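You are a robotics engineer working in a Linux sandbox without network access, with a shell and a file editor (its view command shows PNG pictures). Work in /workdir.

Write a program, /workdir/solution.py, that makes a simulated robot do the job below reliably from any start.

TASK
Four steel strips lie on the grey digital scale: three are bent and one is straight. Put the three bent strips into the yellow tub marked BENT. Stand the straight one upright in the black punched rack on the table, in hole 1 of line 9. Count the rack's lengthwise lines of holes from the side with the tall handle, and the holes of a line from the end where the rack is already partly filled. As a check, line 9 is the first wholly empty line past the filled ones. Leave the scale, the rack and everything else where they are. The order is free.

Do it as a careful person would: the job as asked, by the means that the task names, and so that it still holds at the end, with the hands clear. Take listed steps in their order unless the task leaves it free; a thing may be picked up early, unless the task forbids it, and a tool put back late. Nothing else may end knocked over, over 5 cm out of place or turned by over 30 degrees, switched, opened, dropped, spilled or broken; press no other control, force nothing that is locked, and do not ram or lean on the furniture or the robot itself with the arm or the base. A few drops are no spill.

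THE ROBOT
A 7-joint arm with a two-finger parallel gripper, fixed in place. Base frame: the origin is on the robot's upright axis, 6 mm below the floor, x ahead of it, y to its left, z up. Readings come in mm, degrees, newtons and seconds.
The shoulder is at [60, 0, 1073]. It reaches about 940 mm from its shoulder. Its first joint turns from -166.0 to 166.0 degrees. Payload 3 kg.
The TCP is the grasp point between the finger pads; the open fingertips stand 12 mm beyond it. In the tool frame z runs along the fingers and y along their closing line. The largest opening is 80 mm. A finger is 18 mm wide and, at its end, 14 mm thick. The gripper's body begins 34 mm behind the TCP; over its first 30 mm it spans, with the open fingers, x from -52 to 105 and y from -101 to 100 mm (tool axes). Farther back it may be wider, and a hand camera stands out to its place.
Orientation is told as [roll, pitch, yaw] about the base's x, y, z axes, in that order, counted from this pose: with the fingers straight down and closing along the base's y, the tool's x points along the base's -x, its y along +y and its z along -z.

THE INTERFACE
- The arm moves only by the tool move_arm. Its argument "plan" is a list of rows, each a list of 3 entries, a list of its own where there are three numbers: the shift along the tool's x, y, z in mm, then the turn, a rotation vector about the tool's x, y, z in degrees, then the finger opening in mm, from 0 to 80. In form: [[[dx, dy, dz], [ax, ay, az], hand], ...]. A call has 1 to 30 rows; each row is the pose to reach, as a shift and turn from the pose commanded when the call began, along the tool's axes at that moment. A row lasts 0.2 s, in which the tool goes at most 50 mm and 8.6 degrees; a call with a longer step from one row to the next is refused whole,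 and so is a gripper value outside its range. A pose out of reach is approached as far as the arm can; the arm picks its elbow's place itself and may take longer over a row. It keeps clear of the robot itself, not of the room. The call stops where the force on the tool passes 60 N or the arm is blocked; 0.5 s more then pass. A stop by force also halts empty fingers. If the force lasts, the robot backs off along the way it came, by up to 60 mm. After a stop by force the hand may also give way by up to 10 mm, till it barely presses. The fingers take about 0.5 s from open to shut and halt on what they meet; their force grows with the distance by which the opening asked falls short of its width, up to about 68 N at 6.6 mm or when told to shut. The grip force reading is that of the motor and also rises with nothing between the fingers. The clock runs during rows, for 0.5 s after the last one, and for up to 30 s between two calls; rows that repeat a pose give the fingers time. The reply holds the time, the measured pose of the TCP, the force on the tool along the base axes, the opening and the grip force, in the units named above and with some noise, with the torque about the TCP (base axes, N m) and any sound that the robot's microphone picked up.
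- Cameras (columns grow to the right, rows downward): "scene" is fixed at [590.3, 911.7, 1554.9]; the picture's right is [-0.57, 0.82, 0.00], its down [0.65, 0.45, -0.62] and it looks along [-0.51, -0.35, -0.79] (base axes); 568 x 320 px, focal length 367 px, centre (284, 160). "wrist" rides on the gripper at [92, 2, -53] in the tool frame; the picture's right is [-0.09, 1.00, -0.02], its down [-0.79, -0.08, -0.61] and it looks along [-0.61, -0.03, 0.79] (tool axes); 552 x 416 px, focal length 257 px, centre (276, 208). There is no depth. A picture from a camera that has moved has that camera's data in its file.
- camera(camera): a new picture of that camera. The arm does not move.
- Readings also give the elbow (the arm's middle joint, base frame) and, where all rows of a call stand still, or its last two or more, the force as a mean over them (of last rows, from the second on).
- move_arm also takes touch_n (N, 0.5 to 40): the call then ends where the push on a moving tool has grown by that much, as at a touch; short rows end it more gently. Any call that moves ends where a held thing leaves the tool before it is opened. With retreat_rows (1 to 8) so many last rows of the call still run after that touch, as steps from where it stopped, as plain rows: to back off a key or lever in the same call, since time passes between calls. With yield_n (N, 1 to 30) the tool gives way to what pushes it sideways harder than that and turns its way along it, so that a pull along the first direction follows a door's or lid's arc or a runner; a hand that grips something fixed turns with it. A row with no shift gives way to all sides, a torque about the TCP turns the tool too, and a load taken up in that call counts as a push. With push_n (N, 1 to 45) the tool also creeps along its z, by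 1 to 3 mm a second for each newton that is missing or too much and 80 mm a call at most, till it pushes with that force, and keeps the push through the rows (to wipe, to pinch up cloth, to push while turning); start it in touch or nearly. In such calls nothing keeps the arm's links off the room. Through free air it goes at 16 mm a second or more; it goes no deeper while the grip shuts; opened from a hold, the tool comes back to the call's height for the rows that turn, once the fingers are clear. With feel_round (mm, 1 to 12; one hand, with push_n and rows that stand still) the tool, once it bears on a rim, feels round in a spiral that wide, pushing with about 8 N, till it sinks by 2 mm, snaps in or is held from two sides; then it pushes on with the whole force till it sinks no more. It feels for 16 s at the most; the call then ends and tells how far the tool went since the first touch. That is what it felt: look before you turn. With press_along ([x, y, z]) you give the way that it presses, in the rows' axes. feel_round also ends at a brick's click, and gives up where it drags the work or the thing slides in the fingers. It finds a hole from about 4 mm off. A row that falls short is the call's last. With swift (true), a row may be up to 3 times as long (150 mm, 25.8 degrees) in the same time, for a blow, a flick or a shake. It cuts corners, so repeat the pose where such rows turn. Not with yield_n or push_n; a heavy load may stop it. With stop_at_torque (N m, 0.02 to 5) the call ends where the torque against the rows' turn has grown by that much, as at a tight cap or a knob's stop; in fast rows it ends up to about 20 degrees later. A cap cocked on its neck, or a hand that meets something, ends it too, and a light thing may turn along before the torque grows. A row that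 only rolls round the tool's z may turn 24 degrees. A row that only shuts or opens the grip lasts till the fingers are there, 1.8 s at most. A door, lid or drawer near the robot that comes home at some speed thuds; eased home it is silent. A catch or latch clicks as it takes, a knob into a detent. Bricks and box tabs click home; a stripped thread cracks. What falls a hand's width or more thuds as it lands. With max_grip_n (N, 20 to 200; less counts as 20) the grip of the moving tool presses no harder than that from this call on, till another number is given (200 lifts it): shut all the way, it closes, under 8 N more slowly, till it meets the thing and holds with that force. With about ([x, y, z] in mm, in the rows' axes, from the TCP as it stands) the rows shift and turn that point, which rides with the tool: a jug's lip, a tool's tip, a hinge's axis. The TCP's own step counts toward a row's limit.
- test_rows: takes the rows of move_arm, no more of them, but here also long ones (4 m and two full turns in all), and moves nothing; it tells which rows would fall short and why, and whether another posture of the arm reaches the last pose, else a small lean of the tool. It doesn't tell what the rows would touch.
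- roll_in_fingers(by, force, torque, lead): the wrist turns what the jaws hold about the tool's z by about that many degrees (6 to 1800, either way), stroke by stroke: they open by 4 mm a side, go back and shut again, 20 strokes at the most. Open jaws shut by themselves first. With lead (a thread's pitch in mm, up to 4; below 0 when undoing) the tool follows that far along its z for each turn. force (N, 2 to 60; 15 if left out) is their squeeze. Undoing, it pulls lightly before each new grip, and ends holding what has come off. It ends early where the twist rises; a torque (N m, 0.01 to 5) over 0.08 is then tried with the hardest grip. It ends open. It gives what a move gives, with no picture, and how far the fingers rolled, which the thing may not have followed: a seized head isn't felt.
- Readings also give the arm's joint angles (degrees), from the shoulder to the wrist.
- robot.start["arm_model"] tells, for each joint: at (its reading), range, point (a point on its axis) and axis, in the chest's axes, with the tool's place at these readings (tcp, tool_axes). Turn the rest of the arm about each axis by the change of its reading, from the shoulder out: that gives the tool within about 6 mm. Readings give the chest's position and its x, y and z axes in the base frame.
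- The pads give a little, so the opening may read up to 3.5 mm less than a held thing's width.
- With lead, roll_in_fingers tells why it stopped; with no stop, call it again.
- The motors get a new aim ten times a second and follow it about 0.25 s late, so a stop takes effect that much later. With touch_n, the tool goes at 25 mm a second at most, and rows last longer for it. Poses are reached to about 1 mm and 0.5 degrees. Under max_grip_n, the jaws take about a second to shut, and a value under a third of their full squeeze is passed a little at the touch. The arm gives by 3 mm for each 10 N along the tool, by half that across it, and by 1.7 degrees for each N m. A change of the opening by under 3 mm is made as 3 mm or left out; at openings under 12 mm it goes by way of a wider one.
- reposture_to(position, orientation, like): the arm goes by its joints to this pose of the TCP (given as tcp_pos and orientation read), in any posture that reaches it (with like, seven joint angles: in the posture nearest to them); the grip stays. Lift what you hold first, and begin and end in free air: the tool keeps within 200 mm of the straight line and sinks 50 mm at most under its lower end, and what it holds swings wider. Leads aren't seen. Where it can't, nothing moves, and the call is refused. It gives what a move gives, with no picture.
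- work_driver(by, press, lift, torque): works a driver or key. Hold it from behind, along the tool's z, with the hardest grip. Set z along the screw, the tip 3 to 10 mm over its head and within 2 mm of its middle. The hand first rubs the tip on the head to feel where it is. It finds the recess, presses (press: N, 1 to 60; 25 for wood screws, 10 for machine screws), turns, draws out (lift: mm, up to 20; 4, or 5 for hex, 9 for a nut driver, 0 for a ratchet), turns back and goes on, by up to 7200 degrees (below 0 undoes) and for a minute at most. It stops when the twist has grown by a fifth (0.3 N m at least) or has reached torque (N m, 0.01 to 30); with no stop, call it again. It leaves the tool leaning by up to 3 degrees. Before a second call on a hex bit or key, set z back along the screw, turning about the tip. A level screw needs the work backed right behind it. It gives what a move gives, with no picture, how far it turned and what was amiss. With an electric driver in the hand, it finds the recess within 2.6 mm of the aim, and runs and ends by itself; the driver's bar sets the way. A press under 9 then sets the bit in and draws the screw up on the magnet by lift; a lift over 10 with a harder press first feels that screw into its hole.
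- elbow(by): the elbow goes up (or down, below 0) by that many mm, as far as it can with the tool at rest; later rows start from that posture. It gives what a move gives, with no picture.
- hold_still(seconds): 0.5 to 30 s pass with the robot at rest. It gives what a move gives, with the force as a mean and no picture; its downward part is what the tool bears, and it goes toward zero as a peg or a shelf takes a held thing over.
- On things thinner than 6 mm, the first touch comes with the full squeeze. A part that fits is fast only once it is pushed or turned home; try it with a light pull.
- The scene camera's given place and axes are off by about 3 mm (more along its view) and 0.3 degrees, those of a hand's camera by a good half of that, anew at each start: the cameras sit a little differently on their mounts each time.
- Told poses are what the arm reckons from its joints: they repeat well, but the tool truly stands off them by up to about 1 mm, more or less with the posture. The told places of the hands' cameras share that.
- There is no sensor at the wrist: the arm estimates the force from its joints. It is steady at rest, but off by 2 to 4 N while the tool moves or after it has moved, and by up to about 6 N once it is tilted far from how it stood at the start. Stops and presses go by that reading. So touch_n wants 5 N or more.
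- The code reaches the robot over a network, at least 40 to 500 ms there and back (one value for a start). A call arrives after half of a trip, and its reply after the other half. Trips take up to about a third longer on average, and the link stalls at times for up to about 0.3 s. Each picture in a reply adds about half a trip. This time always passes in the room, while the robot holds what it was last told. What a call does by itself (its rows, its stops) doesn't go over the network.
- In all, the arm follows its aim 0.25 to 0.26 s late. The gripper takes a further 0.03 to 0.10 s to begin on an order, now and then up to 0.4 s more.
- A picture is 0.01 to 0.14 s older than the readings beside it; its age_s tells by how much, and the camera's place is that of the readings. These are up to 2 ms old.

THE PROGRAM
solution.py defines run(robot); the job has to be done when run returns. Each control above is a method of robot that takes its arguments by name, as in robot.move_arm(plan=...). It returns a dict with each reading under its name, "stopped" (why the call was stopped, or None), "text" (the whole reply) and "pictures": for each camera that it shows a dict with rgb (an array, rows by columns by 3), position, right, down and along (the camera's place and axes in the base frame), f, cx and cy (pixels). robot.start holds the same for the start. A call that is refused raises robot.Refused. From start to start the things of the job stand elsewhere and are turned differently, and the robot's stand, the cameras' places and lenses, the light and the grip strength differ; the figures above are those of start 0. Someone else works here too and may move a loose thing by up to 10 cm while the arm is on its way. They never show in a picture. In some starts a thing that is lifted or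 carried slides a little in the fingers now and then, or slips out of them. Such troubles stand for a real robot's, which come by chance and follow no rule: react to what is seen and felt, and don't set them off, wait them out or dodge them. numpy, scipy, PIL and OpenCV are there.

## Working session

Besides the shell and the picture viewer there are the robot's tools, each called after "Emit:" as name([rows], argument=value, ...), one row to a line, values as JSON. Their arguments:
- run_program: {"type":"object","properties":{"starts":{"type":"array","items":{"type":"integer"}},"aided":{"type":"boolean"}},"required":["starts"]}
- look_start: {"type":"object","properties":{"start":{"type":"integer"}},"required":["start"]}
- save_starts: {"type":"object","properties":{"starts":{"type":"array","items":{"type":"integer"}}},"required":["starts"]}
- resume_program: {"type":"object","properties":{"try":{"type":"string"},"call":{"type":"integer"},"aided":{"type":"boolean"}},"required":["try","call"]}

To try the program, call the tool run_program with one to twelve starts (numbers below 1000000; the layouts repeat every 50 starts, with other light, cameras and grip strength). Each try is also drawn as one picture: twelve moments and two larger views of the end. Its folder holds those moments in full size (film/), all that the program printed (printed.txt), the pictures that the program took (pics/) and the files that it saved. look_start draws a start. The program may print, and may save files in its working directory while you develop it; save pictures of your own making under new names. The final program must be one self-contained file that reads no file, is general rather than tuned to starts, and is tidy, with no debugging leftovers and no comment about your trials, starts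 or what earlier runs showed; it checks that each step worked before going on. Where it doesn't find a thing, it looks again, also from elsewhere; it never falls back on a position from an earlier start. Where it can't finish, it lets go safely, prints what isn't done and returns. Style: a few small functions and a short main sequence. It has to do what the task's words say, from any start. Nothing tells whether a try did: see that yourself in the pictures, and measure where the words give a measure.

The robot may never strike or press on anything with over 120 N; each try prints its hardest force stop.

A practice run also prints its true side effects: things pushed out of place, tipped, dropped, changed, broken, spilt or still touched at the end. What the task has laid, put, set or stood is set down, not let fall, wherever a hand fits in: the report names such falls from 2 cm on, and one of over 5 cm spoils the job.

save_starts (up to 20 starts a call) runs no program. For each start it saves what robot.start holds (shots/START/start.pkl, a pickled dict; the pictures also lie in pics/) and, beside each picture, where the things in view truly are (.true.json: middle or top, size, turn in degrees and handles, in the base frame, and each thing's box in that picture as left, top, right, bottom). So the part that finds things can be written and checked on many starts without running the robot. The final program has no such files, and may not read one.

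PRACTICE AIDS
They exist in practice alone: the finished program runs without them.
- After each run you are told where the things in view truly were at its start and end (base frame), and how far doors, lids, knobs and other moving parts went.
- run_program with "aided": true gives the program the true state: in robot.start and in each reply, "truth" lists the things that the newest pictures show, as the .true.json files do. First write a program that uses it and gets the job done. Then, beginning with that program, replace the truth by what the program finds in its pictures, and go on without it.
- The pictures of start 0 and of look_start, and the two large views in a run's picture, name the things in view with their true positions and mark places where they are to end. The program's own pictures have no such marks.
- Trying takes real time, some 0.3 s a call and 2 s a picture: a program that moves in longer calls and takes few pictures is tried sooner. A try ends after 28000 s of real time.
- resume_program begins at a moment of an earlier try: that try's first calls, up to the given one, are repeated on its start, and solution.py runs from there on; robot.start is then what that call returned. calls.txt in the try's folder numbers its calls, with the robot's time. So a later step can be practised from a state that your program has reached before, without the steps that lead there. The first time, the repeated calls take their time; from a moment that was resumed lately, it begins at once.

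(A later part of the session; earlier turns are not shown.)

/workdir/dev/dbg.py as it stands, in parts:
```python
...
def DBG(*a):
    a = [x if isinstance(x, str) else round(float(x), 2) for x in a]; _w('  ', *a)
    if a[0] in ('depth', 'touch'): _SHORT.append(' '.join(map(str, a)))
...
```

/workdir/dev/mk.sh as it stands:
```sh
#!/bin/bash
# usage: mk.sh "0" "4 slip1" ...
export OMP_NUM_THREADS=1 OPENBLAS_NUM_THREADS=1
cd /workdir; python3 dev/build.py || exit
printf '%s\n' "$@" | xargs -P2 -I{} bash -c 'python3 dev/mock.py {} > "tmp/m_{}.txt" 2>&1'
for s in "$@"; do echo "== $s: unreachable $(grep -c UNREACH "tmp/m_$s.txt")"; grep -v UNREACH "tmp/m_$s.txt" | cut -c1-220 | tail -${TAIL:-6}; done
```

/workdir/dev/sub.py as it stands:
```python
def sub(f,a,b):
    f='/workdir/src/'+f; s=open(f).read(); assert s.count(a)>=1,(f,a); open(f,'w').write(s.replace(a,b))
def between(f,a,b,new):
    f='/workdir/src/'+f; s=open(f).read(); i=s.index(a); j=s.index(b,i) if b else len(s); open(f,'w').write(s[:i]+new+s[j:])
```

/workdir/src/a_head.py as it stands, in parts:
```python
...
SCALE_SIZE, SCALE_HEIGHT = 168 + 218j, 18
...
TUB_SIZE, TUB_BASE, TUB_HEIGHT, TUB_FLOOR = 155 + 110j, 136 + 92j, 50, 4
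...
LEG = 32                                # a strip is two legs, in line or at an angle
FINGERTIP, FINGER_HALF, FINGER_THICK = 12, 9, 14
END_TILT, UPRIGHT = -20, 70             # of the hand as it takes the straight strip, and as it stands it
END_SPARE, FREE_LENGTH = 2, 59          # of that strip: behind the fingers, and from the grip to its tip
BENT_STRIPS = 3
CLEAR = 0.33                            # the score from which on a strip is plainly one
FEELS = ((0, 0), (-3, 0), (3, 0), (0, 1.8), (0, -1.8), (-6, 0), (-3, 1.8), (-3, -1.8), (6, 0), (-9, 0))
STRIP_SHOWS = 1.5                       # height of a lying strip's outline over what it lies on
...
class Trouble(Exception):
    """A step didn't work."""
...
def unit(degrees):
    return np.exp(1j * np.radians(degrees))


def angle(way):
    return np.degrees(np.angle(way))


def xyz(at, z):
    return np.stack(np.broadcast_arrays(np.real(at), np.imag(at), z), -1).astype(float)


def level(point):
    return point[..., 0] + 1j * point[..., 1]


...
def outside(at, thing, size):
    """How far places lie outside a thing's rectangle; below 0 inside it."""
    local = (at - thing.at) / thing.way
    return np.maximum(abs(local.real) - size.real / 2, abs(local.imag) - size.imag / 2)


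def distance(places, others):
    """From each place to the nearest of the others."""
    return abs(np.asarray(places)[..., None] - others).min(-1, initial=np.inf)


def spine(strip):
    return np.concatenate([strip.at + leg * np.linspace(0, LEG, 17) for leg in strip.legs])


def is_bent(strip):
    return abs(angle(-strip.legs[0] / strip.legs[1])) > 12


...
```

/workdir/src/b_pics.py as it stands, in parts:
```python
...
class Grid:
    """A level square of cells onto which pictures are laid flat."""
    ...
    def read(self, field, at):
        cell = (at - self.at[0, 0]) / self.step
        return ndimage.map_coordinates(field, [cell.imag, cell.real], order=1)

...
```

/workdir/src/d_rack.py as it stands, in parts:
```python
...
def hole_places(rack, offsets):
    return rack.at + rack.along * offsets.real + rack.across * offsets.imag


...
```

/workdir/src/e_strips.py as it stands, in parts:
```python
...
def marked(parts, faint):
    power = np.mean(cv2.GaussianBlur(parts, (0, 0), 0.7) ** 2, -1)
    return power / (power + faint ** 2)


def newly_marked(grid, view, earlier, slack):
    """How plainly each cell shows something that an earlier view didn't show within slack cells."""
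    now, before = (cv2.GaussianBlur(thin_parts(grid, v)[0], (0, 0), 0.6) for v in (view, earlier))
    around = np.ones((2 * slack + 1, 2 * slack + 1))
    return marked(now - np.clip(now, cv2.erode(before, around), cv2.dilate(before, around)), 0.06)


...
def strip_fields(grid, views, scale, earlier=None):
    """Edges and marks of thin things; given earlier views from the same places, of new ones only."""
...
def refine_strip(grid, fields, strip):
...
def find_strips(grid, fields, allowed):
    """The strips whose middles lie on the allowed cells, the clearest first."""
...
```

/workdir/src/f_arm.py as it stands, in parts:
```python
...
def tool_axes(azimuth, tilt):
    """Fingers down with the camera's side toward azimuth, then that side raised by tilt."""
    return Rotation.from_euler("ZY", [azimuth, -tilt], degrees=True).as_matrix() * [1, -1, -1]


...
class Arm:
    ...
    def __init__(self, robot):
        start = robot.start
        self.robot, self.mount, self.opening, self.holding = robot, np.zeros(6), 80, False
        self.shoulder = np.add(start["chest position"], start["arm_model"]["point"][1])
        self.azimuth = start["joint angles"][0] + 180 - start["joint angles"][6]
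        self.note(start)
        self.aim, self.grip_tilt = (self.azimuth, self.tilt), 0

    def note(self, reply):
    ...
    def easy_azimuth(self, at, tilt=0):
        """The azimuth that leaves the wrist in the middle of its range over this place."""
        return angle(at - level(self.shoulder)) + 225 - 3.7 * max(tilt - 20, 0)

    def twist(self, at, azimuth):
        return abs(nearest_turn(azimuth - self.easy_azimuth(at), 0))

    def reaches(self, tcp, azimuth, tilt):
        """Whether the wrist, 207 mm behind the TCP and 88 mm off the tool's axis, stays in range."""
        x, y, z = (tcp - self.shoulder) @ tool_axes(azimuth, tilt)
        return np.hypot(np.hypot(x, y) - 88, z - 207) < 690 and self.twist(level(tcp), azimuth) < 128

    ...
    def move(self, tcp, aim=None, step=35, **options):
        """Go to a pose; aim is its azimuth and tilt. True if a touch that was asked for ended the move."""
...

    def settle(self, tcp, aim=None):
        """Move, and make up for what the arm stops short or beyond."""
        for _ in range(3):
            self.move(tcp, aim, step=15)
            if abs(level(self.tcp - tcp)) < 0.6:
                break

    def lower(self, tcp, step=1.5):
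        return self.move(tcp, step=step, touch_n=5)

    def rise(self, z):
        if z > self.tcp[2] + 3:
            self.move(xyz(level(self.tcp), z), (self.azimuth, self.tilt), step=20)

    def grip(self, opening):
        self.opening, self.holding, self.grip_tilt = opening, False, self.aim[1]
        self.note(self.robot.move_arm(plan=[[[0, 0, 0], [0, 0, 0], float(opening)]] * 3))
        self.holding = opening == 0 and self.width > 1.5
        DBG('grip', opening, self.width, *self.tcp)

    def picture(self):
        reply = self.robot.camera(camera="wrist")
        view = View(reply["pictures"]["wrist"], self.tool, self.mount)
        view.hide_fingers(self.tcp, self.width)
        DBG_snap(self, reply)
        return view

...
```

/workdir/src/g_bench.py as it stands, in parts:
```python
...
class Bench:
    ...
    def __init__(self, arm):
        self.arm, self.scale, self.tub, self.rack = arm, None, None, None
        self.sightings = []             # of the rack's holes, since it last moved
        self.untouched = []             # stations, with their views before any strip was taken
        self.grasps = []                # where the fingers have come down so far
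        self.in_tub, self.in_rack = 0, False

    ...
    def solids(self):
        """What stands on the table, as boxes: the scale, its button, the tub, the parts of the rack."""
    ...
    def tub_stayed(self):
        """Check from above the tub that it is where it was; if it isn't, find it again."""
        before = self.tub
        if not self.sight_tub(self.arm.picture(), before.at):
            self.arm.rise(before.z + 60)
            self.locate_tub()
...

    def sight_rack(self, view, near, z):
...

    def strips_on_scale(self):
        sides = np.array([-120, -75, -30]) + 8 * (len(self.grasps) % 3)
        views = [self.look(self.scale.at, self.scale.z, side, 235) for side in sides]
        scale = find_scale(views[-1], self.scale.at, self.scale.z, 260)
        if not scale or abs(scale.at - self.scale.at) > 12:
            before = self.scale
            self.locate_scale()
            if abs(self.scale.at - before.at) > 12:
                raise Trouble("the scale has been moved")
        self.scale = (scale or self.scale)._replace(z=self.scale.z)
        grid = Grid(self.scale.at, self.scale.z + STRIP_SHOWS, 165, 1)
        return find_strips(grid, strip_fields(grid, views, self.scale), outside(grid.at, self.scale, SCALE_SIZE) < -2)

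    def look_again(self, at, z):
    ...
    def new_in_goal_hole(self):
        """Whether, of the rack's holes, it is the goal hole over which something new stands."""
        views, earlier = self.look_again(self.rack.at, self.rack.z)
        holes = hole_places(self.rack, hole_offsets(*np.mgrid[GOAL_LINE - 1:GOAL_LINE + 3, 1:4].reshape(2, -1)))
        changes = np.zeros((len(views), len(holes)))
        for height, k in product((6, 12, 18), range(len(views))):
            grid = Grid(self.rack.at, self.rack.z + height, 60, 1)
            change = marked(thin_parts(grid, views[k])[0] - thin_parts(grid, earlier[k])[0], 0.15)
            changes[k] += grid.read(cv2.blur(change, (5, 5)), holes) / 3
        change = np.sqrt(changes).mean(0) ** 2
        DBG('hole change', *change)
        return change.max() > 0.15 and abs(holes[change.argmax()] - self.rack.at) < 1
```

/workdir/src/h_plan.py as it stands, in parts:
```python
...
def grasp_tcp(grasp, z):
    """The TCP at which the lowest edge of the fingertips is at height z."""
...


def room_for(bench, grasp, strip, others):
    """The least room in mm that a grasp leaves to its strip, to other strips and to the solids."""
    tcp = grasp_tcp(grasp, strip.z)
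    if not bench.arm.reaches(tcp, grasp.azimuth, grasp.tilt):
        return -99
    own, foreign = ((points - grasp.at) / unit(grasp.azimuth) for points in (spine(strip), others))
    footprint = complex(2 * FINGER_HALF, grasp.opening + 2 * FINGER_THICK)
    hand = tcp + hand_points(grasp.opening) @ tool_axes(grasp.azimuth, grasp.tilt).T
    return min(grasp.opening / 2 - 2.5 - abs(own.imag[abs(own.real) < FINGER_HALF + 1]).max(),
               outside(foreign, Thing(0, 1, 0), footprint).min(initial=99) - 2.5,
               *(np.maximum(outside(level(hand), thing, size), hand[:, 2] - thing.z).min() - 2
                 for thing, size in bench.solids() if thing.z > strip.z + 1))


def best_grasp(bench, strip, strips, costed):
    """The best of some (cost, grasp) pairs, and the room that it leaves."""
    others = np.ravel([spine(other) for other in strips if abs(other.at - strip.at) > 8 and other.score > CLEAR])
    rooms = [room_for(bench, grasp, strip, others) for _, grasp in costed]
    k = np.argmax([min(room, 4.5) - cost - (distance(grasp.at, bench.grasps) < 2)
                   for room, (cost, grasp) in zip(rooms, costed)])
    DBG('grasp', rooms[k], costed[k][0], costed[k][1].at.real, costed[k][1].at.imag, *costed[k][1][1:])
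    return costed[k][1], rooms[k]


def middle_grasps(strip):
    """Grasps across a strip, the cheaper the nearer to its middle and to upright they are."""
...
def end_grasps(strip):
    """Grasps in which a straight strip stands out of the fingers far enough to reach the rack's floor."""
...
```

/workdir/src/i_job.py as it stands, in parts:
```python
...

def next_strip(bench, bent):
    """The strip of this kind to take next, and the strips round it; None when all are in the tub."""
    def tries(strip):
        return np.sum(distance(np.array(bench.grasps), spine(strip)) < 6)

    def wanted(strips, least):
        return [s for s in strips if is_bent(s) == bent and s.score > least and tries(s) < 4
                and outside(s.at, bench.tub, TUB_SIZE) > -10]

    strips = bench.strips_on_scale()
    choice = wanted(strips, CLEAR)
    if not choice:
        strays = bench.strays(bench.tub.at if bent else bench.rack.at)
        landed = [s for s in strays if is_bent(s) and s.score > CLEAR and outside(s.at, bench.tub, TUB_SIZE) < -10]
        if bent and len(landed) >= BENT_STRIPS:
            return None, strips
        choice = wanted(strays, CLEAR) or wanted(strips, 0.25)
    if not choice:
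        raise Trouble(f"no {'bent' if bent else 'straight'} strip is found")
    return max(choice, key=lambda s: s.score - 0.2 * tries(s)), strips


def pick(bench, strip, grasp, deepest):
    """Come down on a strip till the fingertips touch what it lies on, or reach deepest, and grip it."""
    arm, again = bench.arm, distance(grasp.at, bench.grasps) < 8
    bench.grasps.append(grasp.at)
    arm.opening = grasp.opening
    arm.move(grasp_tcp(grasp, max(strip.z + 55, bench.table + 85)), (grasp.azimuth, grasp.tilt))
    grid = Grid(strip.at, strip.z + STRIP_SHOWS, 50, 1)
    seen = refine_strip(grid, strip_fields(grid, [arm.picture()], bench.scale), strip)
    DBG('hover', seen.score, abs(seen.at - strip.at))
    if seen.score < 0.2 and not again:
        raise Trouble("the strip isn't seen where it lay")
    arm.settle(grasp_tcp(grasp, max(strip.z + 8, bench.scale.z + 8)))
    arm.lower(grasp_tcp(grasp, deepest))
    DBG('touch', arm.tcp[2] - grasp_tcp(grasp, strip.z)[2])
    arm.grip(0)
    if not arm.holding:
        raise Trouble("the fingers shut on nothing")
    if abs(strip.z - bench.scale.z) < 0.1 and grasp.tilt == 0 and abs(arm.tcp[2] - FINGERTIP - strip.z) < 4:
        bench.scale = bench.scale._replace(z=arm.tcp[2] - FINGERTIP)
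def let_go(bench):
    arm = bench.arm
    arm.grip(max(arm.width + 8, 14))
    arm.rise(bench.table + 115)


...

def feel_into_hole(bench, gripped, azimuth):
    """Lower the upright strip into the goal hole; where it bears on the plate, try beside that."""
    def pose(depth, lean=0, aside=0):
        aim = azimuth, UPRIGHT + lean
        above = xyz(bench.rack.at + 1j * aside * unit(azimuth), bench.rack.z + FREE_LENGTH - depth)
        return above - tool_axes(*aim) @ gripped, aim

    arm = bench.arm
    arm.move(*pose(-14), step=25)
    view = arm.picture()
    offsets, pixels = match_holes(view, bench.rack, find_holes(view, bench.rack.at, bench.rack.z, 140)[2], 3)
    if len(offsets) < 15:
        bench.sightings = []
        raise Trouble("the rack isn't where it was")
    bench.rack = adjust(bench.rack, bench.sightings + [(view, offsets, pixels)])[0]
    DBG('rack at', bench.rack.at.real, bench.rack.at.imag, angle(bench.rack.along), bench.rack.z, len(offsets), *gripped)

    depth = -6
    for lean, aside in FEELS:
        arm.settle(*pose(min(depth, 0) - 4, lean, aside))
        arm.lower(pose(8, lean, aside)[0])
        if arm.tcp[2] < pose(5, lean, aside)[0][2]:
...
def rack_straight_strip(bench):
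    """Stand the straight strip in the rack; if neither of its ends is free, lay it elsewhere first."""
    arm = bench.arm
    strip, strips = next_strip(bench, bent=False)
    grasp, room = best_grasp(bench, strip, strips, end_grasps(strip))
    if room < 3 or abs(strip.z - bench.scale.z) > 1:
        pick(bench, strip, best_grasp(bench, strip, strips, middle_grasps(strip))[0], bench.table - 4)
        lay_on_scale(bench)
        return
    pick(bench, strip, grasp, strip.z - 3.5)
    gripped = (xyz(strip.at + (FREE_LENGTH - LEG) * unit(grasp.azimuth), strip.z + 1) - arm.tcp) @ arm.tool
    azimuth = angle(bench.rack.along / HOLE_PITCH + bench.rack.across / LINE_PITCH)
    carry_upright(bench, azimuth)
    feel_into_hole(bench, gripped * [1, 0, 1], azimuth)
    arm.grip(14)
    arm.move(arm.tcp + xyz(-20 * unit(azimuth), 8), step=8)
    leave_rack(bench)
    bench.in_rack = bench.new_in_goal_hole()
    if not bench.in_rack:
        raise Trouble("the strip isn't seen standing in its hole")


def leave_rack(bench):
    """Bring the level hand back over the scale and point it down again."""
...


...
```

```bash
cd /workdir && python3 - <<'E'
exec(open('dev/sub.py').read())
between('g_bench.py','            change = marked(thin_parts','        change = np.sqrt','''            changes[k] += grid.read(cv2.blur(newly_marked(grid, views[k], earlier[k], 1), (5, 5)), holes) / 3
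''')
sub('g_bench.py','change.max() > 0.15','change.max() > 0.08')
sub('g_bench.py','''        self.grasps = []                # where the fingers have come down so far
''','''        self.strips = []                # as last seen on the scale, but for the one taken
        self.grasps = []                # where the fingers have come down so far
''')
sub('g_bench.py','def strips_on_scale(self):','def locate_strips(self):')
sub('g_bench.py','''        return find_strips(grid, strip_fields(grid, views, self.scale), outside(grid.at, self.scale, SCALE_SIZE) < -2)
''','''        on_scale = outside(grid.at, self.scale, SCALE_SIZE) < -2
        self.strips = find_strips(grid, strip_fields(grid, views, self.scale), on_scale)

    def strip_points(self):
        return np.ravel([spine(strip) for strip in self.strips if strip.score > FAINT])
''')
sub('a_head.py','''CLEAR = 0.33                            # the score from which on a strip is plainly one
''','''CLEAR, FAINT = 0.33, 0.25               # scores from which on a strip is plainly one, and may be one
''')
between('h_plan.py','def room_for','    own, foreign','''def room_for(bench, grasp, strip, others):
    """The least room in mm that a grasp leaves to its strip, to other strips and to the solids."""
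    tcp = grasp_tcp(grasp, strip.z)
    if not bench.arm.reaches(tcp, grasp.azimuth, grasp.tilt):
        return -np.inf
''')
between('h_plan.py','def best_grasp','    k = np.argmax','''def best_grasp(bench, strip, costed):
    """The best of some (cost, grasp) pairs, and the room that it leaves."""
    others = bench.strip_points()
    rooms = [room_for(bench, grasp, strip, others) for _, grasp in costed]
''')
sub('f_arm.py','''        self.aim, self.grip_tilt = (self.azimuth, self.tilt), 0
''','''        self.aim = self.azimuth, self.tilt
        self.load, self.load_tilt = np.zeros(3), 0      # the held strip's middle, and the tilt that levels it
''')
sub('f_arm.py','''        self.opening, self.holding, self.grip_tilt = opening, False, self.aim[1]
''','''        self.opening, self.holding = opening, False
''')
sub('f_arm.py','''    def settle(self''','''    def carry(self, at, z, aim):
        """Bring the middle of the held strip over a place, with the TCP at height z."""
        self.move(xyz(at - level(tool_axes(*aim) @ self.load), z), aim, step=25)

    def settle(self''')
between('i_job.py','def next_strip','def feel_into_hole','''def next_strip(bench, bent):
    """The strip of this kind to take next; None when all the bent ones are seen in the tub."""
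    def tries(strip):
        return np.sum(distance(np.array(bench.grasps), spine(strip)) < 6)

    def in_tub(strip):
        return outside(strip.at, bench.tub, TUB_SIZE) < -10

    def wanted(strips, least):
        return [s for s in strips if is_bent(s) == bent and s.score > least and tries(s) < 4 and not in_tub(s)]

    bench.locate_strips()
    choice = wanted(bench.strips, CLEAR)
    if not choice:
        strays = bench.strays(bench.tub.at if bent else bench.rack.at)
        if bent and sum(is_bent(s) and in_tub(s) and s.score > CLEAR for s in strays) >= BENT_STRIPS:
            return None
        choice = wanted(strays, CLEAR) or wanted(bench.strips, FAINT)
    if not choice:
        raise Trouble(f"no {'bent' if bent else 'straight'} strip is found")
    strip = max(choice, key=lambda s: s.score - 0.2 * tries(s))
    bench.strips = [other for other in bench.strips if other is not strip]
    return strip


def pick(bench, strip, grasp, deepest):
    """Come down on a strip till the fingertips touch what it lies on, or reach deepest, and grip it."""
    arm, again = bench.arm, distance(grasp.at, bench.grasps) < 8
    bench.grasps.append(grasp.at)
    if not arm.reaches(grasp_tcp(grasp, strip.z), grasp.azimuth, grasp.tilt):
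        raise Trouble("a strip lies out of reach")
    arm.opening = grasp.opening
    arm.move(grasp_tcp(grasp, max(strip.z + 55, bench.table + 85)), (grasp.azimuth, grasp.tilt))
    grid = Grid(strip.at, strip.z + STRIP_SHOWS, 50, 1)
    seen = refine_strip(grid, strip_fields(grid, [arm.picture()], bench.scale), strip)
    DBG('hover', seen.score, abs(seen.at - strip.at))
    if seen.score < 0.2 and not again:
        raise Trouble("the strip isn't seen where it lay")
    arm.settle(grasp_tcp(grasp, max(strip.z + 8, bench.scale.z + 8)))
    arm.lower(grasp_tcp(grasp, deepest))
    DBG('touch', arm.tcp[2] - grasp_tcp(grasp, strip.z)[2])
    arm.grip(0)
    if not arm.holding:
        raise Trouble("the fingers shut on nothing")
    arm.load, arm.load_tilt = (xyz(spine(strip).mean(), strip.z + 1) - arm.tcp) @ arm.tool, grasp.tilt
    if abs(strip.z - bench.scale.z) < 0.1 and grasp.tilt == 0 and abs(arm.tcp[2] - FINGERTIP - strip.z) < 4:
        bench.scale = bench.scale._replace(z=arm.tcp[2] - FINGERTIP)


def pick_by_middle(bench, strip):
    pick(bench, strip, best_grasp(bench, strip, middle_grasps(strip))[0], bench.table - 4)


def let_go(bench):
    arm = bench.arm
    arm.grip(max(arm.width + 8, 14))
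    arm.rise(bench.table + 115)


def lay_on_scale(bench):
    """Lay the held strip on a free place near the middle of the scale."""
    arm, scale = bench.arm, bench.scale
    places = scale.at + scale.way * Grid(5 + 5j, 0, 45, 10).at.ravel()
    place = places[np.argmax(np.minimum(distance(places, bench.strip_points()), 50) - abs(places - scale.at) / 20)]
    if arm.tilt > 40:
        leave_rack(bench)
    arm.rise(bench.table + 85)
    arm.carry(place, arm.tcp[2], (arm.azimuth, arm.tilt))
    arm.carry(place, bench.table + 75, (arm.easy_azimuth(place) - 80, arm.load_tilt))
    arm.lower(xyz(level(arm.tcp), scale.z + FINGERTIP + 4), step=4)
    let_go(bench)


def carry_over_tub(bench, z):
    """Carry the held strip to the tub by the shortest way off the scale, and see that the tub is there."""
    arm, heading = bench.arm, unit(angle(bench.tub.at - bench.scale.at))
    arm.rise(z + 8)
    arm.carry(bench.scale.at + 70 * heading, z + 8, (angle(-heading), 0))
    for _ in range(3):
        arm.carry(bench.tub.at, z, (angle(-heading), 0))
        if bench.tub_stayed():
            return
    raise Trouble("the views of the tub don't agree")


def lay_in_tub(bench):
    """Lay the held strip across the tub's floor beside the others, or else along its middle."""
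    arm = bench.arm
    over_rim = bench.table + TUB_HEIGHT + FINGERTIP + 4 + abs(arm.load_tilt)
    over_floor = bench.table + TUB_FLOOR + FINGERTIP + 7
    carry_over_tub(bench, over_rim)
    tub = bench.tub
    for slot, turn in ((24 * (bench.in_tub - 1), 90), (0, 0)):
        azimuth = min(angle(tub.way) + turn + np.array([0, 180]), key=lambda a: arm.twist(tub.at, a))
        arm.carry(tub.at + slot * tub.way, over_rim, (azimuth, 0))
        arm.lower(xyz(level(arm.tcp), over_floor), step=4)
        if arm.tcp[2] < over_floor + 20:
            break
        arm.rise(over_rim)
    else:
        raise Trouble("the hand doesn't get down into the tub")
    let_go(bench)
    if not bench.tub_stayed():
        raise Trouble("the tub has been moved")


def tub_bent_strip(bench):
    strip = next_strip(bench, bent=True)
    if strip:
        pick_by_middle(bench, strip)
        lay_in_tub(bench)
    bench.in_tub = bench.in_tub + 1 if strip else BENT_STRIPS


def carry_upright(bench, azimuth):
    """Turn the held strip upright over the scale, and stop short of the rack to see that it is there."""
    arm, scale, rack = bench.arm, bench.scale, bench.rack
    arm.rise(scale.z + 60)
    arm.move(xyz(scale.at, scale.z + 70), (arm.easy_azimuth(scale.at) - 125, 0), step=25)
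    arm.move(xyz(scale.at, rack.z + 72), (arm.easy_azimuth(scale.at, UPRIGHT), UPRIGHT))
    for offset in (-7.5 - 4j, -9 - 8j, -5 - 6j):
        arm.move(xyz(hole_places(rack, offset), rack.z + 78), (azimuth + 10, UPRIGHT), step=25)
        if bench.sight_rack(arm.picture(), rack.at, rack.z):
            break
    else:
        bench.sightings = []
    if len(bench.sightings) < 4:
        raise Trouble("the rack isn't seen where it stood")


''')
between('i_job.py','    strip, strips = next_strip(bench, bent=False)','    arm.grip(14)','''    strip = next_strip(bench, bent=False)
    grasp, room = best_grasp(bench, strip, end_grasps(strip))
    if room < 3 or abs(strip.z - bench.scale.z) > 1:
        pick_by_middle(bench, strip)
        lay_on_scale(bench)
        return
    pick(bench, strip, grasp, strip.z - 3.5)
    azimuth = angle(bench.rack.along + 1.05 * bench.rack.across)
    carry_upright(bench, azimuth)
    feel_into_hole(bench, azimuth)
''')
sub('i_job.py','def feel_into_hole(bench, gripped, azimuth):','def feel_into_hole(bench, azimuth):')
sub('i_job.py','''    arm = bench.arm
    arm.move(*pose(-14), step=25)
''','''    arm = bench.arm
    gripped = arm.load * [1, 0, 1] + (FREE_LENGTH - LEG) * tool_axes(0, UPRIGHT)[2]
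    arm.move(*pose(-14), step=25)
''')
sub('i_job.py',"the rack isn't where it was","the rack isn't seen where it stood")
E
dev/mk.sh 9 "4 slip4" "27 rack" "0 slip2"
```

```text
1031 lines
== 9: unreachable 0
end 3 True (286.1+731.1j) 800.9 touch 0.07|touch 0.0|touch 0.0|touch 0.05|depth 0.0 0.0 42.55 22
9 t 171 tub [True, True, True, False] hole 0.1
== 4 slip4: unreachable 0
Starting a step afresh: the strip slipped out of the fingers.
end 3 True (409.1+610.1j) 791.8 touch 0.13|touch 0.0|touch 0.0|touch 0.05|touch 0.0|touch 0.05|depth 0.0 0.0 42.87 42
4 t 264 tub [True, True, True, False] hole 0.1
== 27 rack: unreachable 0
Starting a step afresh: the rack isn't seen where it stood.
end 3 True (707.6+291.8j) 795.9 touch -0.07|touch 0.0|touch 0.0|touch 0.05|touch -0.03|depth 0.0 0.0 43.09 26
27 t 220 tub [True, True, True, False] hole 0.1
== 0 slip2: unreachable 0
Starting a step afresh: the strip slipped out of the fingers.
COLLISION 17.0 [132.83471445 702.6275825  768.        ]
end 3 True (389.1+731.1j) 805.8 touch 0.04|touch 0.0|touch 0.0|touch 0.0|touch 0.05|depth 0.0 0.0 41.55 37
0 t 211 tub [True, True, True, False] hole 0.2
```

Emit:
run_program(starts=[104,109,118,127,140,147,150,154], aided=true)

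```text
start 104: the program ran to its end; ended at 221 s after 126 calls; force stops 0; side effects: none; picture: runs/010_start104/film.png
truly, at the start (base frame, mm): fallen strip middle [302.0, 525.0, 761.0], turned -150.0 degrees; next free hole in row nine top [409.0, 610.0, 749.0], turned 40.0 degrees; bent strip middle [200.0, 497.0, 761.0], turned -15.0 degrees; reject tub middle [64.0, 666.0, 767.0], turned -55.0 degrees; bent strip middle [297.0, 410.0, 761.0], turned 100.0 degrees; bent strip middle [272.0, 470.0, 761.0], turned 17.0 degrees; digital scale middle [245.0, 496.0, 751.0], turned -132.0 degrees; digital scale tare button middle [144.0, 514.0, 761.0], slid to -0.0 (shut 0.0, open 2.0); steel strip middle [318.0, 612.0, 743.0], turned 160.0 degrees; steel strip middle [312.0, 616.0, 747.0], turned 163.0 degrees; steel strip middle [319.0, 631.0, 754.0], turned -177.0 degrees; steel strip middle [308.0, 637.0, 756.0], turned 156.0 degrees
truly, at the end (base frame, mm): fallen strip middle [409.0, 610.0, 781.0], turned 138.0 degrees; next free hole in row nine top [408.0, 611.0, 749.0], turned 40.0 degrees; bent strip middle [63.0, 663.0, 747.0], turned -58.0 degrees; reject tub middle [64.0, 666.0, 767.0], turned -55.0 degrees; bent strip middle [81.0, 648.0, 750.0], turned -144.0 degrees; bent strip middle [65.0, 665.0, 749.0], turned -54.0 degrees; steel strip middle [395.0, 627.0, 781.0], turned -49.0 degrees; steel strip middle [394.0, 636.0, 781.0], turned -107.0 degrees; steel strip middle [383.0, 639.0, 781.0], turned -106.0 degrees; steel strip middle [407.0, 634.0, 781.0], turned 7.0 degrees; steel strip middle [417.0, 632.0, 780.0], turned -108.0 degrees; steel strip middle [403.0, 646.0, 781.0], turned -49.0 degrees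; steel strip middle [392.0, 650.0, 781.0], turned 131.0 degrees; steel strip middle [414.0, 642.0, 781.0], turned -172.0 degrees; steel strip middle [381.0, 653.0, 781.0], turned 131.0 degrees; steel strip middle [371.0, 657.0, 781.0], turned -108.0 degrees
truly, parts that move: digital scale tare button slides from 0 (shut) to 2 (open) mm: -0 at the start, -0 to -0 on the way, -0 at the end
Starting a step afresh: the strip isn't seen where it lay.
end 3 True (410.1+609.9j) 791.3 touch 1.47|touch -0.4|touch 0.1|touch 0.25|depth 0.0 0.0 44.98 306

start 109: the program ran to its end; ended at 200 s after 111 calls; force stops 0; side effects: none; picture: runs/010_start109/film.png
truly, at the start (base frame, mm): fallen strip middle [192.0, 616.0, 770.0], turned -31.0 degrees; next free hole in row nine top [286.0, 731.0, 758.0], turned 50.0 degrees; bent strip middle [202.0, 644.0, 770.0], turned -29.0 degrees; reject tub middle [-4.0, 722.0, 776.0], turned 43.0 degrees; bent strip middle [111.0, 642.0, 770.0], turned -48.0 degrees; bent strip middle [202.0, 523.0, 770.0], turned 179.0 degrees; digital scale middle [152.0, 597.0, 760.0], turned -129.0 degrees; digital scale tare button middle [50.0, 608.0, 771.0], slid to -0.0 (shut 0.0, open 2.0)
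truly, at the end (base frame, mm): fallen strip middle [287.0, 733.0, 790.0], turned 89.0 degrees; next free hole in row nine top [286.0, 731.0, 758.0], turned 50.0 degrees; bent strip middle [15.0, 743.0, 756.0], turned -58.0 degrees; reject tub middle [-4.0, 722.0, 776.0], turned 43.0 degrees; bent strip middle [-25.0, 711.0, 756.0], turned -54.0 degrees; bent strip middle [-9.0, 723.0, 756.0], turned -51.0 degrees; steel strip middle [291.0, 754.0, 790.0], turned -98.0 degrees; steel strip middle [281.0, 754.0, 790.0], turned 18.0 degrees; steel strip middle [301.0, 763.0, 790.0], turned 18.0 degrees; steel strip middle [270.0, 745.0, 790.0], turned -40.0 degrees; steel strip middle [286.0, 763.0, 790.0], turned -162.0 degrees; steel strip middle [268.0, 753.0, 790.0], turned -96.0 degrees; steel strip middle [298.0, 774.0, 790.0], turned -162.0 degrees; steel strip middle [275.0, 766.0, 790.0], turned -40.0 degrees; steel strip middle [308.0, 773.0, 790.0], turned 83.0 degrees; steel strip middle [286.0, 775.0, 790.0], turned 18.0 degrees
truly, parts that move: digital scale tare button slides from 0 (shut) to 2 (open) mm: -0 at the start, -0 to -0 on the way, -0 at the end
end 3 True (286.7+730.7j) 800.9 touch 1.78|touch 0.2|touch -0.4|touch -0.15|depth 0.0 0.0 -1.03|depth -3.0 0.0 42.08 261

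start 118: the program ran to its end; ended at 202 s after 112 calls; force stops 0; side effects: none; picture: runs/010_start118/film.png
truly, at the start (base frame, mm): fallen strip middle [227.0, 560.0, 771.0], turned 132.0 degrees; next free hole in row nine top [345.0, 738.0, 759.0], turned 46.0 degrees; reject tub middle [65.0, 745.0, 777.0], turned 47.0 degrees; bent strip middle [162.0, 644.0, 771.0], turned -79.0 degrees; digital scale middle [204.0, 619.0, 761.0], turned -125.0 degrees
truly, at the end (base frame, mm): fallen strip middle [346.0, 738.0, 791.0], turned -81.0 degrees; next free hole in row nine top [345.0, 738.0, 759.0], turned 46.0 degrees; reject tub middle [65.0, 745.0, 777.0], turned 47.0 degrees; bent strip middle [77.0, 768.0, 757.0], turned -60.0 degrees; bent strip middle [63.0, 749.0, 757.0], turned -47.0 degrees; steel strip middle [352.0, 760.0, 791.0], turned -102.0 degrees; steel strip middle [342.0, 761.0, 791.0], turned 13.0 degrees; steel strip middle [330.0, 752.0, 791.0], turned -44.0 degrees; steel strip middle [363.0, 768.0, 791.0], turned 13.0 degrees; steel strip middle [348.0, 769.0, 791.0], turned -166.0 degrees; steel strip middle [329.0, 761.0, 791.0], turned -101.0 degrees; steel strip middle [337.0, 773.0, 791.0], turned -44.0 degrees; steel strip middle [360.0, 779.0, 791.0], turned -166.0 degrees; steel strip middle [370.0, 778.0, 791.0], turned 79.0 degrees; steel strip middle [317.0, 764.0, 791.0], turned -100.0 degrees; steel strip middle [348.0, 782.0, 791.0], turned 14.0 degrees
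truly, parts that move: digital scale tare button slides from 0 (shut) to 2 (open) mm: -0 at the start, -0 to -0 on the way, -0 at the end
end 3 True (345.1+737.8j) 800.3 touch 3.1|touch -0.1|touch 0.0|touch 0.25|depth 0.0 0.0 -0.22|depth -3.0 0.0 41.6 254

start 127: the program ran to its end; ended at 204 s after 108 calls; force stops 0; side effects: none; picture: runs/010_start127/film.png
truly, at the start (base frame, mm): fallen strip middle [513.0, 253.0, 765.0], turned -82.0 degrees; next free hole in row nine top [711.0, 242.0, 753.0], turned 4.0 degrees; bent strip middle [517.0, 191.0, 765.0], turned 46.0 degrees; reject tub middle [469.0, 504.0, 771.0], turned 96.0 degrees; bent strip middle [468.0, 253.0, 765.0], turned 26.0 degrees; bent strip middle [586.0, 273.0, 765.0], turned 18.0 degrees; digital scale tare button middle [445.0, 335.0, 765.0], slid to -0.0 (shut 0.0, open 2.0); digital scale middle [522.0, 268.0, 755.0], turned -164.0 degrees; steel strip middle [622.0, 409.0, 747.0], turned 175.0 degrees; steel strip middle [636.0, 304.0, 752.0], turned 126.0 degrees; steel strip middle [639.0, 337.0, 746.0], turned 148.0 degrees
truly, at the end (base frame, mm): fallen strip middle [713.0, 243.0, 785.0], turned 102.0 degrees; next free hole in row nine top [711.0, 242.0, 753.0], turned 4.0 degrees; reject tub middle [469.0, 504.0, 771.0], turned 96.0 degrees; bent strip middle [467.0, 503.0, 751.0], turned 7.0 degrees; bent strip middle [467.0, 527.0, 751.0], turned 6.0 degrees; steel strip middle [709.0, 263.0, 785.0], turned -86.0 degrees; steel strip middle [714.0, 271.0, 785.0], turned -142.0 degrees; steel strip middle [707.0, 280.0, 785.0], turned -142.0 degrees; steel strip middle [724.0, 261.0, 785.0], turned -28.0 degrees; steel strip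 middle [730.0, 254.0, 785.0], turned -144.0 degrees; steel strip middle [721.0, 283.0, 785.0], turned 94.0 degrees; steel strip middle [728.0, 274.0, 785.0], turned -86.0 degrees; steel strip middle [734.0, 264.0, 785.0], turned 152.0 degrees; steel strip middle [714.0, 293.0, 785.0], turned 94.0 degrees; steel strip middle [708.0, 301.0, 785.0], turned -143.0 degrees; steel strip middle [733.0, 284.0, 785.0], turned 94.0 degrees
truly, parts that move: digital scale tare button slides from 0 (shut) to 2 (open) mm: -0 at the start, -0 to -0 on the way, -0 at the end
end 3 True (711+241.7j) 794.6 touch -1.27|touch -0.1|touch -0.1|touch -0.15|depth 0.0 0.0 41.42 265

start 140: the program ran to its end; ended at 227 s after 109 calls; force stops 0; side effects: none; picture: runs/010_start140/film.png
truly, at the start (base frame, mm): fallen strip middle [294.0, 502.0, 770.0], turned 142.0 degrees; next free hole in row nine top [335.0, 647.0, 758.0], turned 47.0 degrees; bent strip middle [207.0, 410.0, 770.0], turned -38.0 degrees; reject tub middle [45.0, 659.0, 776.0], turned 35.0 degrees; bent strip middle [230.0, 439.0, 770.0], turned 130.0 degrees; bent strip middle [257.0, 468.0, 770.0], turned -70.0 degrees; digital scale tare button middle [81.0, 539.0, 770.0], slid to -0.0 (shut 0.0, open 2.0); digital scale middle [181.0, 517.0, 760.0], turned -135.0 degrees; steel strip middle [232.0, 660.0, 765.0], turned 163.0 degrees; steel strip middle [238.0, 640.0, 756.0], turned 170.0 degrees; steel strip middle [244.0, 656.0, 763.0], turned -170.0 degrees; steel strip middle [236.0, 658.0, 755.0], turned -159.0 degrees; steel strip middle [175.0, 703.0, 752.0], turned 155.0 degrees; steel strip middle [245.0, 636.0, 752.0], turned 167.0 degrees; steel strip middle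 [244.0, 642.0, 753.0], turned -180.0 degrees; steel strip middle [229.0, 660.0, 752.0], turned -169.0 degrees
truly, at the end (base frame, mm): fallen strip middle [336.0, 649.0, 790.0], turned 46.0 degrees; next free hole in row nine top [335.0, 647.0, 758.0], turned 47.0 degrees; bent strip middle [25.0, 646.0, 756.0], turned -54.0 degrees; reject tub middle [45.0, 659.0, 776.0], turned 35.0 degrees; bent strip middle [64.0, 676.0, 757.0], turned 130.0 degrees; bent strip middle [49.0, 659.0, 757.0], turned 38.0 degrees; steel strip middle [352.0, 677.0, 790.0], turned 15.0 degrees; steel strip middle [359.0, 687.0, 790.0], turned 81.0 degrees; steel strip middle [341.0, 669.0, 790.0], turned -100.0 degrees; steel strip middle [348.0, 688.0, 790.0], turned -165.0 degrees; steel strip middle [355.0, 696.0, 790.0], turned 81.0 degrees; steel strip middle [337.0, 678.0, 790.0], turned -165.0 degrees; steel strip middle [331.0, 670.0, 790.0], turned 15.0 degrees; steel strip middle [366.0, 707.0, 790.0], turned -165.0 degrees; steel strip middle [345.0, 698.0, 790.0], turned 137.0 degrees; steel strip middle [337.0, 690.0, 790.0], turned 15.0 degrees
truly, parts that move: digital scale tare button slides from 0 (shut) to 2 (open) mm: -0 at the start, -0 to -0 on the way, -0 at the end
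end 3 True (335.4+646.1j) 799.8 touch 0.27|touch 0.2|touch -0.3|touch -2.95|depth 0.0 0.0 40.74 277

start 147: the program ran to its end; ended at 201 s after 111 calls; force stops 0; side effects: none; picture: runs/010_start147/film.png
truly, at the start (base frame, mm): fallen strip middle [135.0, 500.0, 771.0], turned 51.0 degrees; next free hole in row nine top [319.0, 684.0, 759.0], turned 50.0 degrees; bent strip middle [162.0, 455.0, 771.0], turned -96.0 degrees; reject tub middle [-2.0, 674.0, 777.0], turned 124.0 degrees; bent strip middle [174.0, 611.0, 771.0], turned -82.0 degrees; bent strip middle [227.0, 538.0, 771.0], turned -104.0 degrees; digital scale middle [175.0, 533.0, 761.0], turned -131.0 degrees; steel strip middle [273.0, 634.0, 755.0], turned -169.0 degrees; steel strip middle [272.0, 641.0, 757.0], turned -176.0 degrees; steel strip middle [268.0, 642.0, 753.0], turned 162.0 degrees; steel strip middle [264.0, 644.0, 755.0], turned -165.0 degrees; steel strip middle [229.0, 669.0, 753.0], turned 170.0 degrees; steel strip middle [222.0, 673.0, 757.0], turned 173.0 degrees; steel strip middle [237.0, 690.0, 757.0], turned 167.0 degrees; steel strip middle [226.0, 689.0, 755.0], turned 179.0 degrees; digital scale tare button middle [74.0, 548.0, 771.0], slid to -0.0 (shut 0.0, open 2.0)
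truly, at the end (base frame, mm): fallen strip middle [319.0, 684.0, 791.0], turned 148.0 degrees; next free hole in row nine top [319.0, 684.0, 759.0], turned 50.0 degrees; bent strip middle [-1.0, 673.0, 757.0], turned 34.0 degrees; reject tub middle [-2.0, 674.0, 777.0], turned 124.0 degrees; bent strip middle [11.0, 653.0, 757.0], turned 32.0 degrees; bent strip middle [-14.0, 693.0, 757.0], turned 34.0 degrees; steel strip middle [324.0, 706.0, 791.0], turned -98.0 degrees; steel strip middle [314.0, 707.0, 791.0], turned 17.0 degrees; steel strip middle [333.0, 715.0, 791.0], turned 17.0 degrees; steel strip middle [302.0, 697.0, 791.0], turned -40.0 degrees; steel strip middle [319.0, 715.0, 791.0], turned -162.0 degrees; steel strip middle [300.0, 706.0, 791.0], turned -97.0 degrees; steel strip middle [308.0, 718.0, 791.0], turned -40.0 degrees; steel strip middle [330.0, 726.0, 791.0], turned -162.0 degrees; steel strip middle [318.0, 728.0, 791.0], turned 18.0 degrees; steel strip middle [340.0, 726.0, 791.0], turned 83.0 degrees
truly, parts that move: digital scale tare button slides from 0 (shut) to 2 (open) mm: -0 at the start, -0 to -0 on the way, -0 at the end
end 3 True (318.8+683.7j) 801.9 touch 1.53|touch 0.0|touch -0.3|touch -0.25|depth 0.0 0.0 43.62 237

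start 150: the program ran to its end; ended at 213 s after 106 calls; force stops 0; side effects: none; picture: runs/010_start150/film.png
truly, at the start (base frame, mm): fallen strip middle [228.0, 667.0, 775.0], turned -36.0 degrees; next free hole in row nine top [389.0, 731.0, 763.0], turned 43.0 degrees; bent strip middle [330.0, 615.0, 775.0], turned -55.0 degrees; reject tub middle [51.0, 777.0, 781.0], turned 136.0 degrees; bent strip middle [172.0, 605.0, 775.0], turned -2.0 degrees; bent strip middle [284.0, 557.0, 775.0], turned 15.0 degrees
truly, at the end (base frame, mm): fallen strip middle [389.0, 732.0, 795.0], turned 141.0 degrees; next free hole in row nine top [389.0, 731.0, 763.0], turned 43.0 degrees; reject tub middle [51.0, 777.0, 781.0], turned 136.0 degrees; steel strip middle [396.0, 752.0, 795.0], turned -104.0 degrees; steel strip middle [407.0, 760.0, 795.0], turned 11.0 degrees; steel strip middle [386.0, 754.0, 795.0], turned 11.0 degrees; steel strip middle [392.0, 762.0, 795.0], turned -169.0 degrees; steel strip middle [415.0, 770.0, 795.0], turned 77.0 degrees; steel strip middle [374.0, 746.0, 795.0], turned -47.0 degrees; steel strip middle [405.0, 772.0, 795.0], turned -169.0 degrees; steel strip middle [373.0, 755.0, 795.0], turned -103.0 degrees; steel strip middle [412.0, 779.0, 795.0], turned 77.0 degrees; steel strip middle [381.0, 766.0, 795.0], turned -47.0 degrees; steel strip middle [393.0, 774.0, 795.0], turned 11.0 degrees; steel strip middle [402.0, 782.0, 795.0], turned 133.0 degrees; steel strip middle [362.0, 758.0, 795.0], turned -102.0 degrees
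truly, parts that move: digital scale tare button slides from 0 (shut) to 2 (open) mm: -0 at the start, -0 to -0 on the way, -0 at the end
end 3 True (388.4+731.1j) 806.2 touch 1.05|touch 0.0|touch 0.3|touch -0.25|depth 0.0 0.0 42.96 251

start 154: the program ran to its end; ended at 235 s after 127 calls; force stops 0; side effects: none; picture: runs/010_start154/film.png
truly, at the start (base frame, mm): fallen strip middle [302.0, 525.0, 761.0], turned -150.0 degrees; next free hole in row nine top [408.0, 611.0, 749.0], turned 40.0 degrees; bent strip middle [199.0, 497.0, 761.0], turned -15.0 degrees; reject tub middle [63.0, 666.0, 767.0], turned -55.0 degrees; bent strip middle [297.0, 410.0, 761.0], turned 100.0 degrees; bent strip middle [272.0, 470.0, 761.0], turned 17.0 degrees; digital scale tare button middle [144.0, 514.0, 761.0], slid to -0.0 (shut 0.0, open 2.0); digital scale middle [245.0, 497.0, 751.0], turned -132.0 degrees; steel strip middle [311.0, 616.0, 747.0], turned 163.0 degrees; steel strip middle [308.0, 637.0, 756.0], turned 156.0 degrees; steel strip middle [317.0, 612.0, 743.0], turned 160.0 degrees; steel strip middle [318.0, 618.0, 744.0], turned 173.0 degrees; steel strip middle [319.0, 631.0, 754.0], turned -177.0 degrees; steel strip middle [318.0, 632.0, 748.0], turned 169.0 degrees; steel strip middle [311.0, 634.0, 746.0], turned -166.0 degrees; steel strip middle [329.0, 630.0, 749.0], turned 156.0 degrees
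truly, at the end (base frame, mm): fallen strip middle [409.0, 612.0, 781.0], turned 113.0 degrees; next free hole in row nine top [408.0, 611.0, 749.0], turned 40.0 degrees; reject tub middle [63.0, 666.0, 767.0], turned -55.0 degrees; steel strip middle [417.0, 632.0, 781.0], turned -108.0 degrees; steel strip middle [428.0, 639.0, 781.0], turned 8.0 degrees; steel strip middle [408.0, 634.0, 781.0], turned 8.0 degrees; steel strip middle [414.0, 642.0, 781.0], turned -172.0 degrees; steel strip middle [427.0, 650.0, 781.0], turned -172.0 degrees; steel strip middle [395.0, 627.0, 781.0], turned -50.0 degrees; steel strip middle [437.0, 648.0, 781.0], turned 73.0 degrees; steel strip middle [403.0, 646.0, 781.0], turned -50.0 degrees; steel strip middle [394.0, 636.0, 781.0], turned -107.0 degrees; steel strip middle [416.0, 654.0, 781.0], turned 8.0 degrees; steel strip middle [435.0, 657.0, 781.0], turned 74.0 degrees; steel strip middle [425.0, 661.0, 781.0], turned 130.0 degrees; steel strip middle [392.0, 650.0, 781.0], turned 130.0 degrees
truly, parts that move: digital scale tare button slides from 0 (shut) to 2 (open) mm: -0 at the start, -0 to -0 on the way, -0 at the end
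Starting a step afresh: the strip slipped out of the fingers.
end 3 True (408.5+610.6j) 791.1 touch 1.13|touch -0.2|touch -0.2|touch 0.2|touch -0.05|depth 0.0 0.0 42.93 276
```

```bash
cd /workdir; for s in 104 109 118 127 140 147 150 154; do echo == $s; grep -E 'strips|hover|grip 0|hole change|truth|!! S|grasp' runs/010_start$s/log.txt | cut -c1-110 | sed 's/^ *//' | tr '\n' ';' | sed 's/;strips/\nstrips/g; s/truth [a-z]* strip \[[^]]*\] //g; s/grip 0.0 \([0-9.]*\)[^;]*/w\1/g; s/grasp \([^ ]*\) \([^ ]*\) [^ ]* [^ ]* [^ ]* \([^ ]*\) [^;]*/g(\1,\2,t\3)/g; s/  */ /g'; echo; done
```

```text
== 104
strips S0.74@307+527j B0.65@199+494j B0.62@274+467j B0.44@302+412j;g(6.11,0.0,t0.0);hover 0.79 1.07;w5.9;tool [ 0.1 -0.4 11.3] -42.0 0
strips S0.74@307+527j B0.62@273+466j B0.44@301+414j;g(4.25,0.1,t0.0);hover 0.76 1.02;w6.8;tool [-0.5 -1.5 10.7] -42.0 1
strips S0.76@306+527j B0.41@303+412j;g(5.23,0.0,t0.0);hover 0.14 1.66;!! Starting a step afresh: the strip isn't seen where it lay.
strips S0.73@306+528j B0.43@301+414j;g(5.51,0.0,t0.0);hover 0.14 1.75;w8.1;tool [ 1.7 4.8 11.1] 132.0 0
strips S0.77@307+528j;g(7.5,0.0,t-20.0);hover 0.43 4.48;w3.7;tool [-14.5 -1. 20.6] -35.0 90;tool [-14.2 -1.5 19.6] 15.0 90;hole change 0.05 0.03 0.01 0.36 0.02 0.01 0.1 0.02 0.02 0.1 0.02 0.17;
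== 109
strips S0.64@191+614j B0.59@200+639j B0.53@202+525j B0.41@109+635j;g(5.21,2.27,t0.0);hover 0.27 2.06;w3.7;tool [-26.3 -3.3 10.8] -51.0 0
strips S0.66@191+614j B0.52@201+526j B0.34@109+635j;g(5.82,0.0,t0.0);hover 0.24 0.59;w6.5;tool [-2.2 -3.8 11.1] -42.0 0
strips S0.67@191+614j B0.41@109+635j;g(4.99,0.0,t0.0);hover 0.38 1.01;w7.9;tool [-2.3 -4.4 10.2] -44.0 0
strips S0.67@191+614j;g(7.5,0.0,t-20.0);hover 0.49 2.29;w3.6;tool [-19.3 -0. 23.6] -76.0 93;tool [-18.3 0.2 24.4] -92.0 93;hole change 0.12 0.08 0.14 0.2 0.06 0.09 0.01 0.04 0.01 0.04 0.02 0.04;
== 118
strips B0.73@280+619j S0.57@226+559j B0.50@218+639j B0.43@153+642j;g(6.26,0.0,t0.0);hover 0.68 1.26;w6.1;tool [-2.2 1.5 9.9] 142.0 0
strips S0.57@225+559j B0.40@155+641j B0.43@218+638j;g(5.77,0.0,t0.0);hover 0.51 1.52;w6.8;tool [-0.5 -4.1 10.2] -44.0 0
strips S0.55@225+559j B0.45@155+641j;g(4.76,0.0,t0.0);hover 0.54 0.1;w8.4;tool [-4.4 -5.7 10.4] -60.0 0
strips S0.58@225+559j;g(7.5,0.0,t-20.0);hover 0.53 4.17;w4.0;tool [-16.9 0.7 23.4] 99.0 92;tool [-16.8 0.9 23. ] 84.0 93;hole change 0.07 0.13 0.07 0.29 0.06 0.03 0.02 0.02 0.02 0.02 0.01 0.01;
== 127
strips S0.74@513+253j B0.73@519+188j B0.63@470+246j B0.61@587+268j;g(6.34,0.0,t0.0);hover 0.44 1.18;w6.0;tool [-5.6 2.2 11. ] 112.0 0
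strips S0.74@513+253j B0.66@470+246j B0.56@587+269j;g(5.05,0.0,t0.0);hover 0.7 0.3;w8.3;tool [-0.4 4.5 10.6] 104.0 0
strips S0.78@513+253j B0.55@588+269j;g(5.84,0.0,t0.0);hover 0.47 0.67;w6.9;tool [-0.2 2.9 10.9] 103.0 0
strips S0.74@513+253j;g(7.5,0.0,t-20.0);hover 0.48 2.14;w3.9;tool [-20. 0.1 22.7] -126.0 91;tool [-20.4 -0.7 22.7] -138.0 91;hole change 0.03 0.02 0.05 0.3 0.07 0.01 0.05 0.08 0.02 0.09 0.09 0.03;
== 140
strips S0.57@294+502j B0.54@205+407j B0.53@252+466j B0.52@234+442j;g(6.31,0.0,t0.0);hover 0.33 0.11;w6.5;tool [ 0.1 -2.5 9.9] -45.0 0
strips S0.58@294+502j B0.52@253+466j B0.50@234+443j;g(4.42,0.7,t0.0);hover 0.31 0.94;w7.1;tool [-0.4 -3.3 10.2] -46.0 0
strips S0.50@294+501j B0.48@234+439j;g(5.5,0.0,t0.0);hover 0.39 1.78;w8.5;tool [-1.3 4.1 10.7] 138.0 0
strips S0.62@294+502j;g(7.5,0.0,t-20.0);hover 0.39 0.59;w4.1;tool [-20.9 -0. 20.7] 100.0 91;tool [-21.6 -0.3 20.2] 104.0 91;hole change 0.04 0.11 0.06 0.22 0.06 0.09 0.06 0.1 0.02 0.19 0.02 0.04;
== 147
strips S0.87@135+500j B0.61@158+456j B0.62@169+609j B0.58@223+540j;g(5.28,0.0,t0.0);hover 0.57 0.85;w8.4;tool [-0.3 -3.8 11.6] -40.0 0
strips S0.86@135+499j B0.60@158+456j B0.54@223+540j;g(6.09,0.0,t0.0);hover 0.23 2.7;w6.1;tool [-0.1 -1.9 11.9] -39.0 0
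strips S0.86@135+499j B0.60@222+540j;g(5.79,0.0,t0.0);hover 0.58 1.18;w6.7;tool [ 0.8 -3.1 11.4] -38.0 0
strips S0.87@135+500j B0.21@122+623j;g(7.5,0.0,t-20.0);hover 0.9 1.12;w3.8;tool [-18.9 0.2 21.3] 78.0 90;tool [-18.9 0.8 21. ] -139.0 90;hole change 0.02 0.06 0.02 0.25 0.02 0.02 0.03 0.04 0.01 0.02 0.02 0.0;
== 150
strips B0.73@284+553j B0.72@171+599j S0.71@228+667j B0.67@327+611j;g(5.79,0.0,t0.0);hover 0.64 1.42;w7.0;tool [ 0.9 -3.5 11.1] -40.0 0
strips B0.73@171+599j S0.67@228+666j B0.68@324+611j;g(5.07,0.0,t0.0);hover 0.71 0.03;w8.4;tool [ 0.6 -4.2 11. ] -41.0 0
strips S0.68@228+667j B0.67@324+611j;g(5.87,0.0,t0.0);hover 0.69 2.83;w6.2;tool [ 0.1 -2. 10.5] -41.0 0
strips S0.68@228+666j;g(7.5,0.0,t-20.0);hover 0.73 2.34;w4.1;tool [-18.8 -0. 21.6] -49.0 90;tool [-18.9 -0.3 21.8] -54.0 90;hole change 0.07 0.04 0.1 0.4 0.12 0.03 0.03 0.02 0.05 0.08 0.01 0.01;
== 154
strips S0.69@306+526j B0.67@198+494j B0.58@273+467j B0.41@301+413j;g(6.25,0.0,t0.0);hover 0.82 0.5;w5.8;tool [ 4. -2.5 11.2] -37.0 0
strips S0.62@305+526j B0.59@273+468j B0.43@300+414j;g(4.38,0.1,t0.0);hover 0.56 0.55;w6.6;!! Starting a step afresh: the strip slipped out of the fingers.
strips S0.65@305+527j B0.49@245+510j B0.44@300+415j;g(6.02,0.0,t0.0);hover 0.46 1.69;w6.6;tool [-0.2 2.3 10.3] 137.0 0
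strips S0.70@303+526j B0.43@300+415j;g(5.55,0.0,t0.0);hover 0.22 0.4;w7.8;tool [ 1.8 3.9 10.5] 131.0 1
strips S0.65@303+526j;g(7.5,0.0,t-20.0);hover 0.67 0.86;w3.5;tool [-18.9 0.8 21.4] 155.0 90;tool [-19.2 0.1 22. ] -71.0 90;hole change 0.06 0.03 0.05 0.25 0.02 0.03 0.1 0.04 0.04 0.15 0.07 0.06;
```

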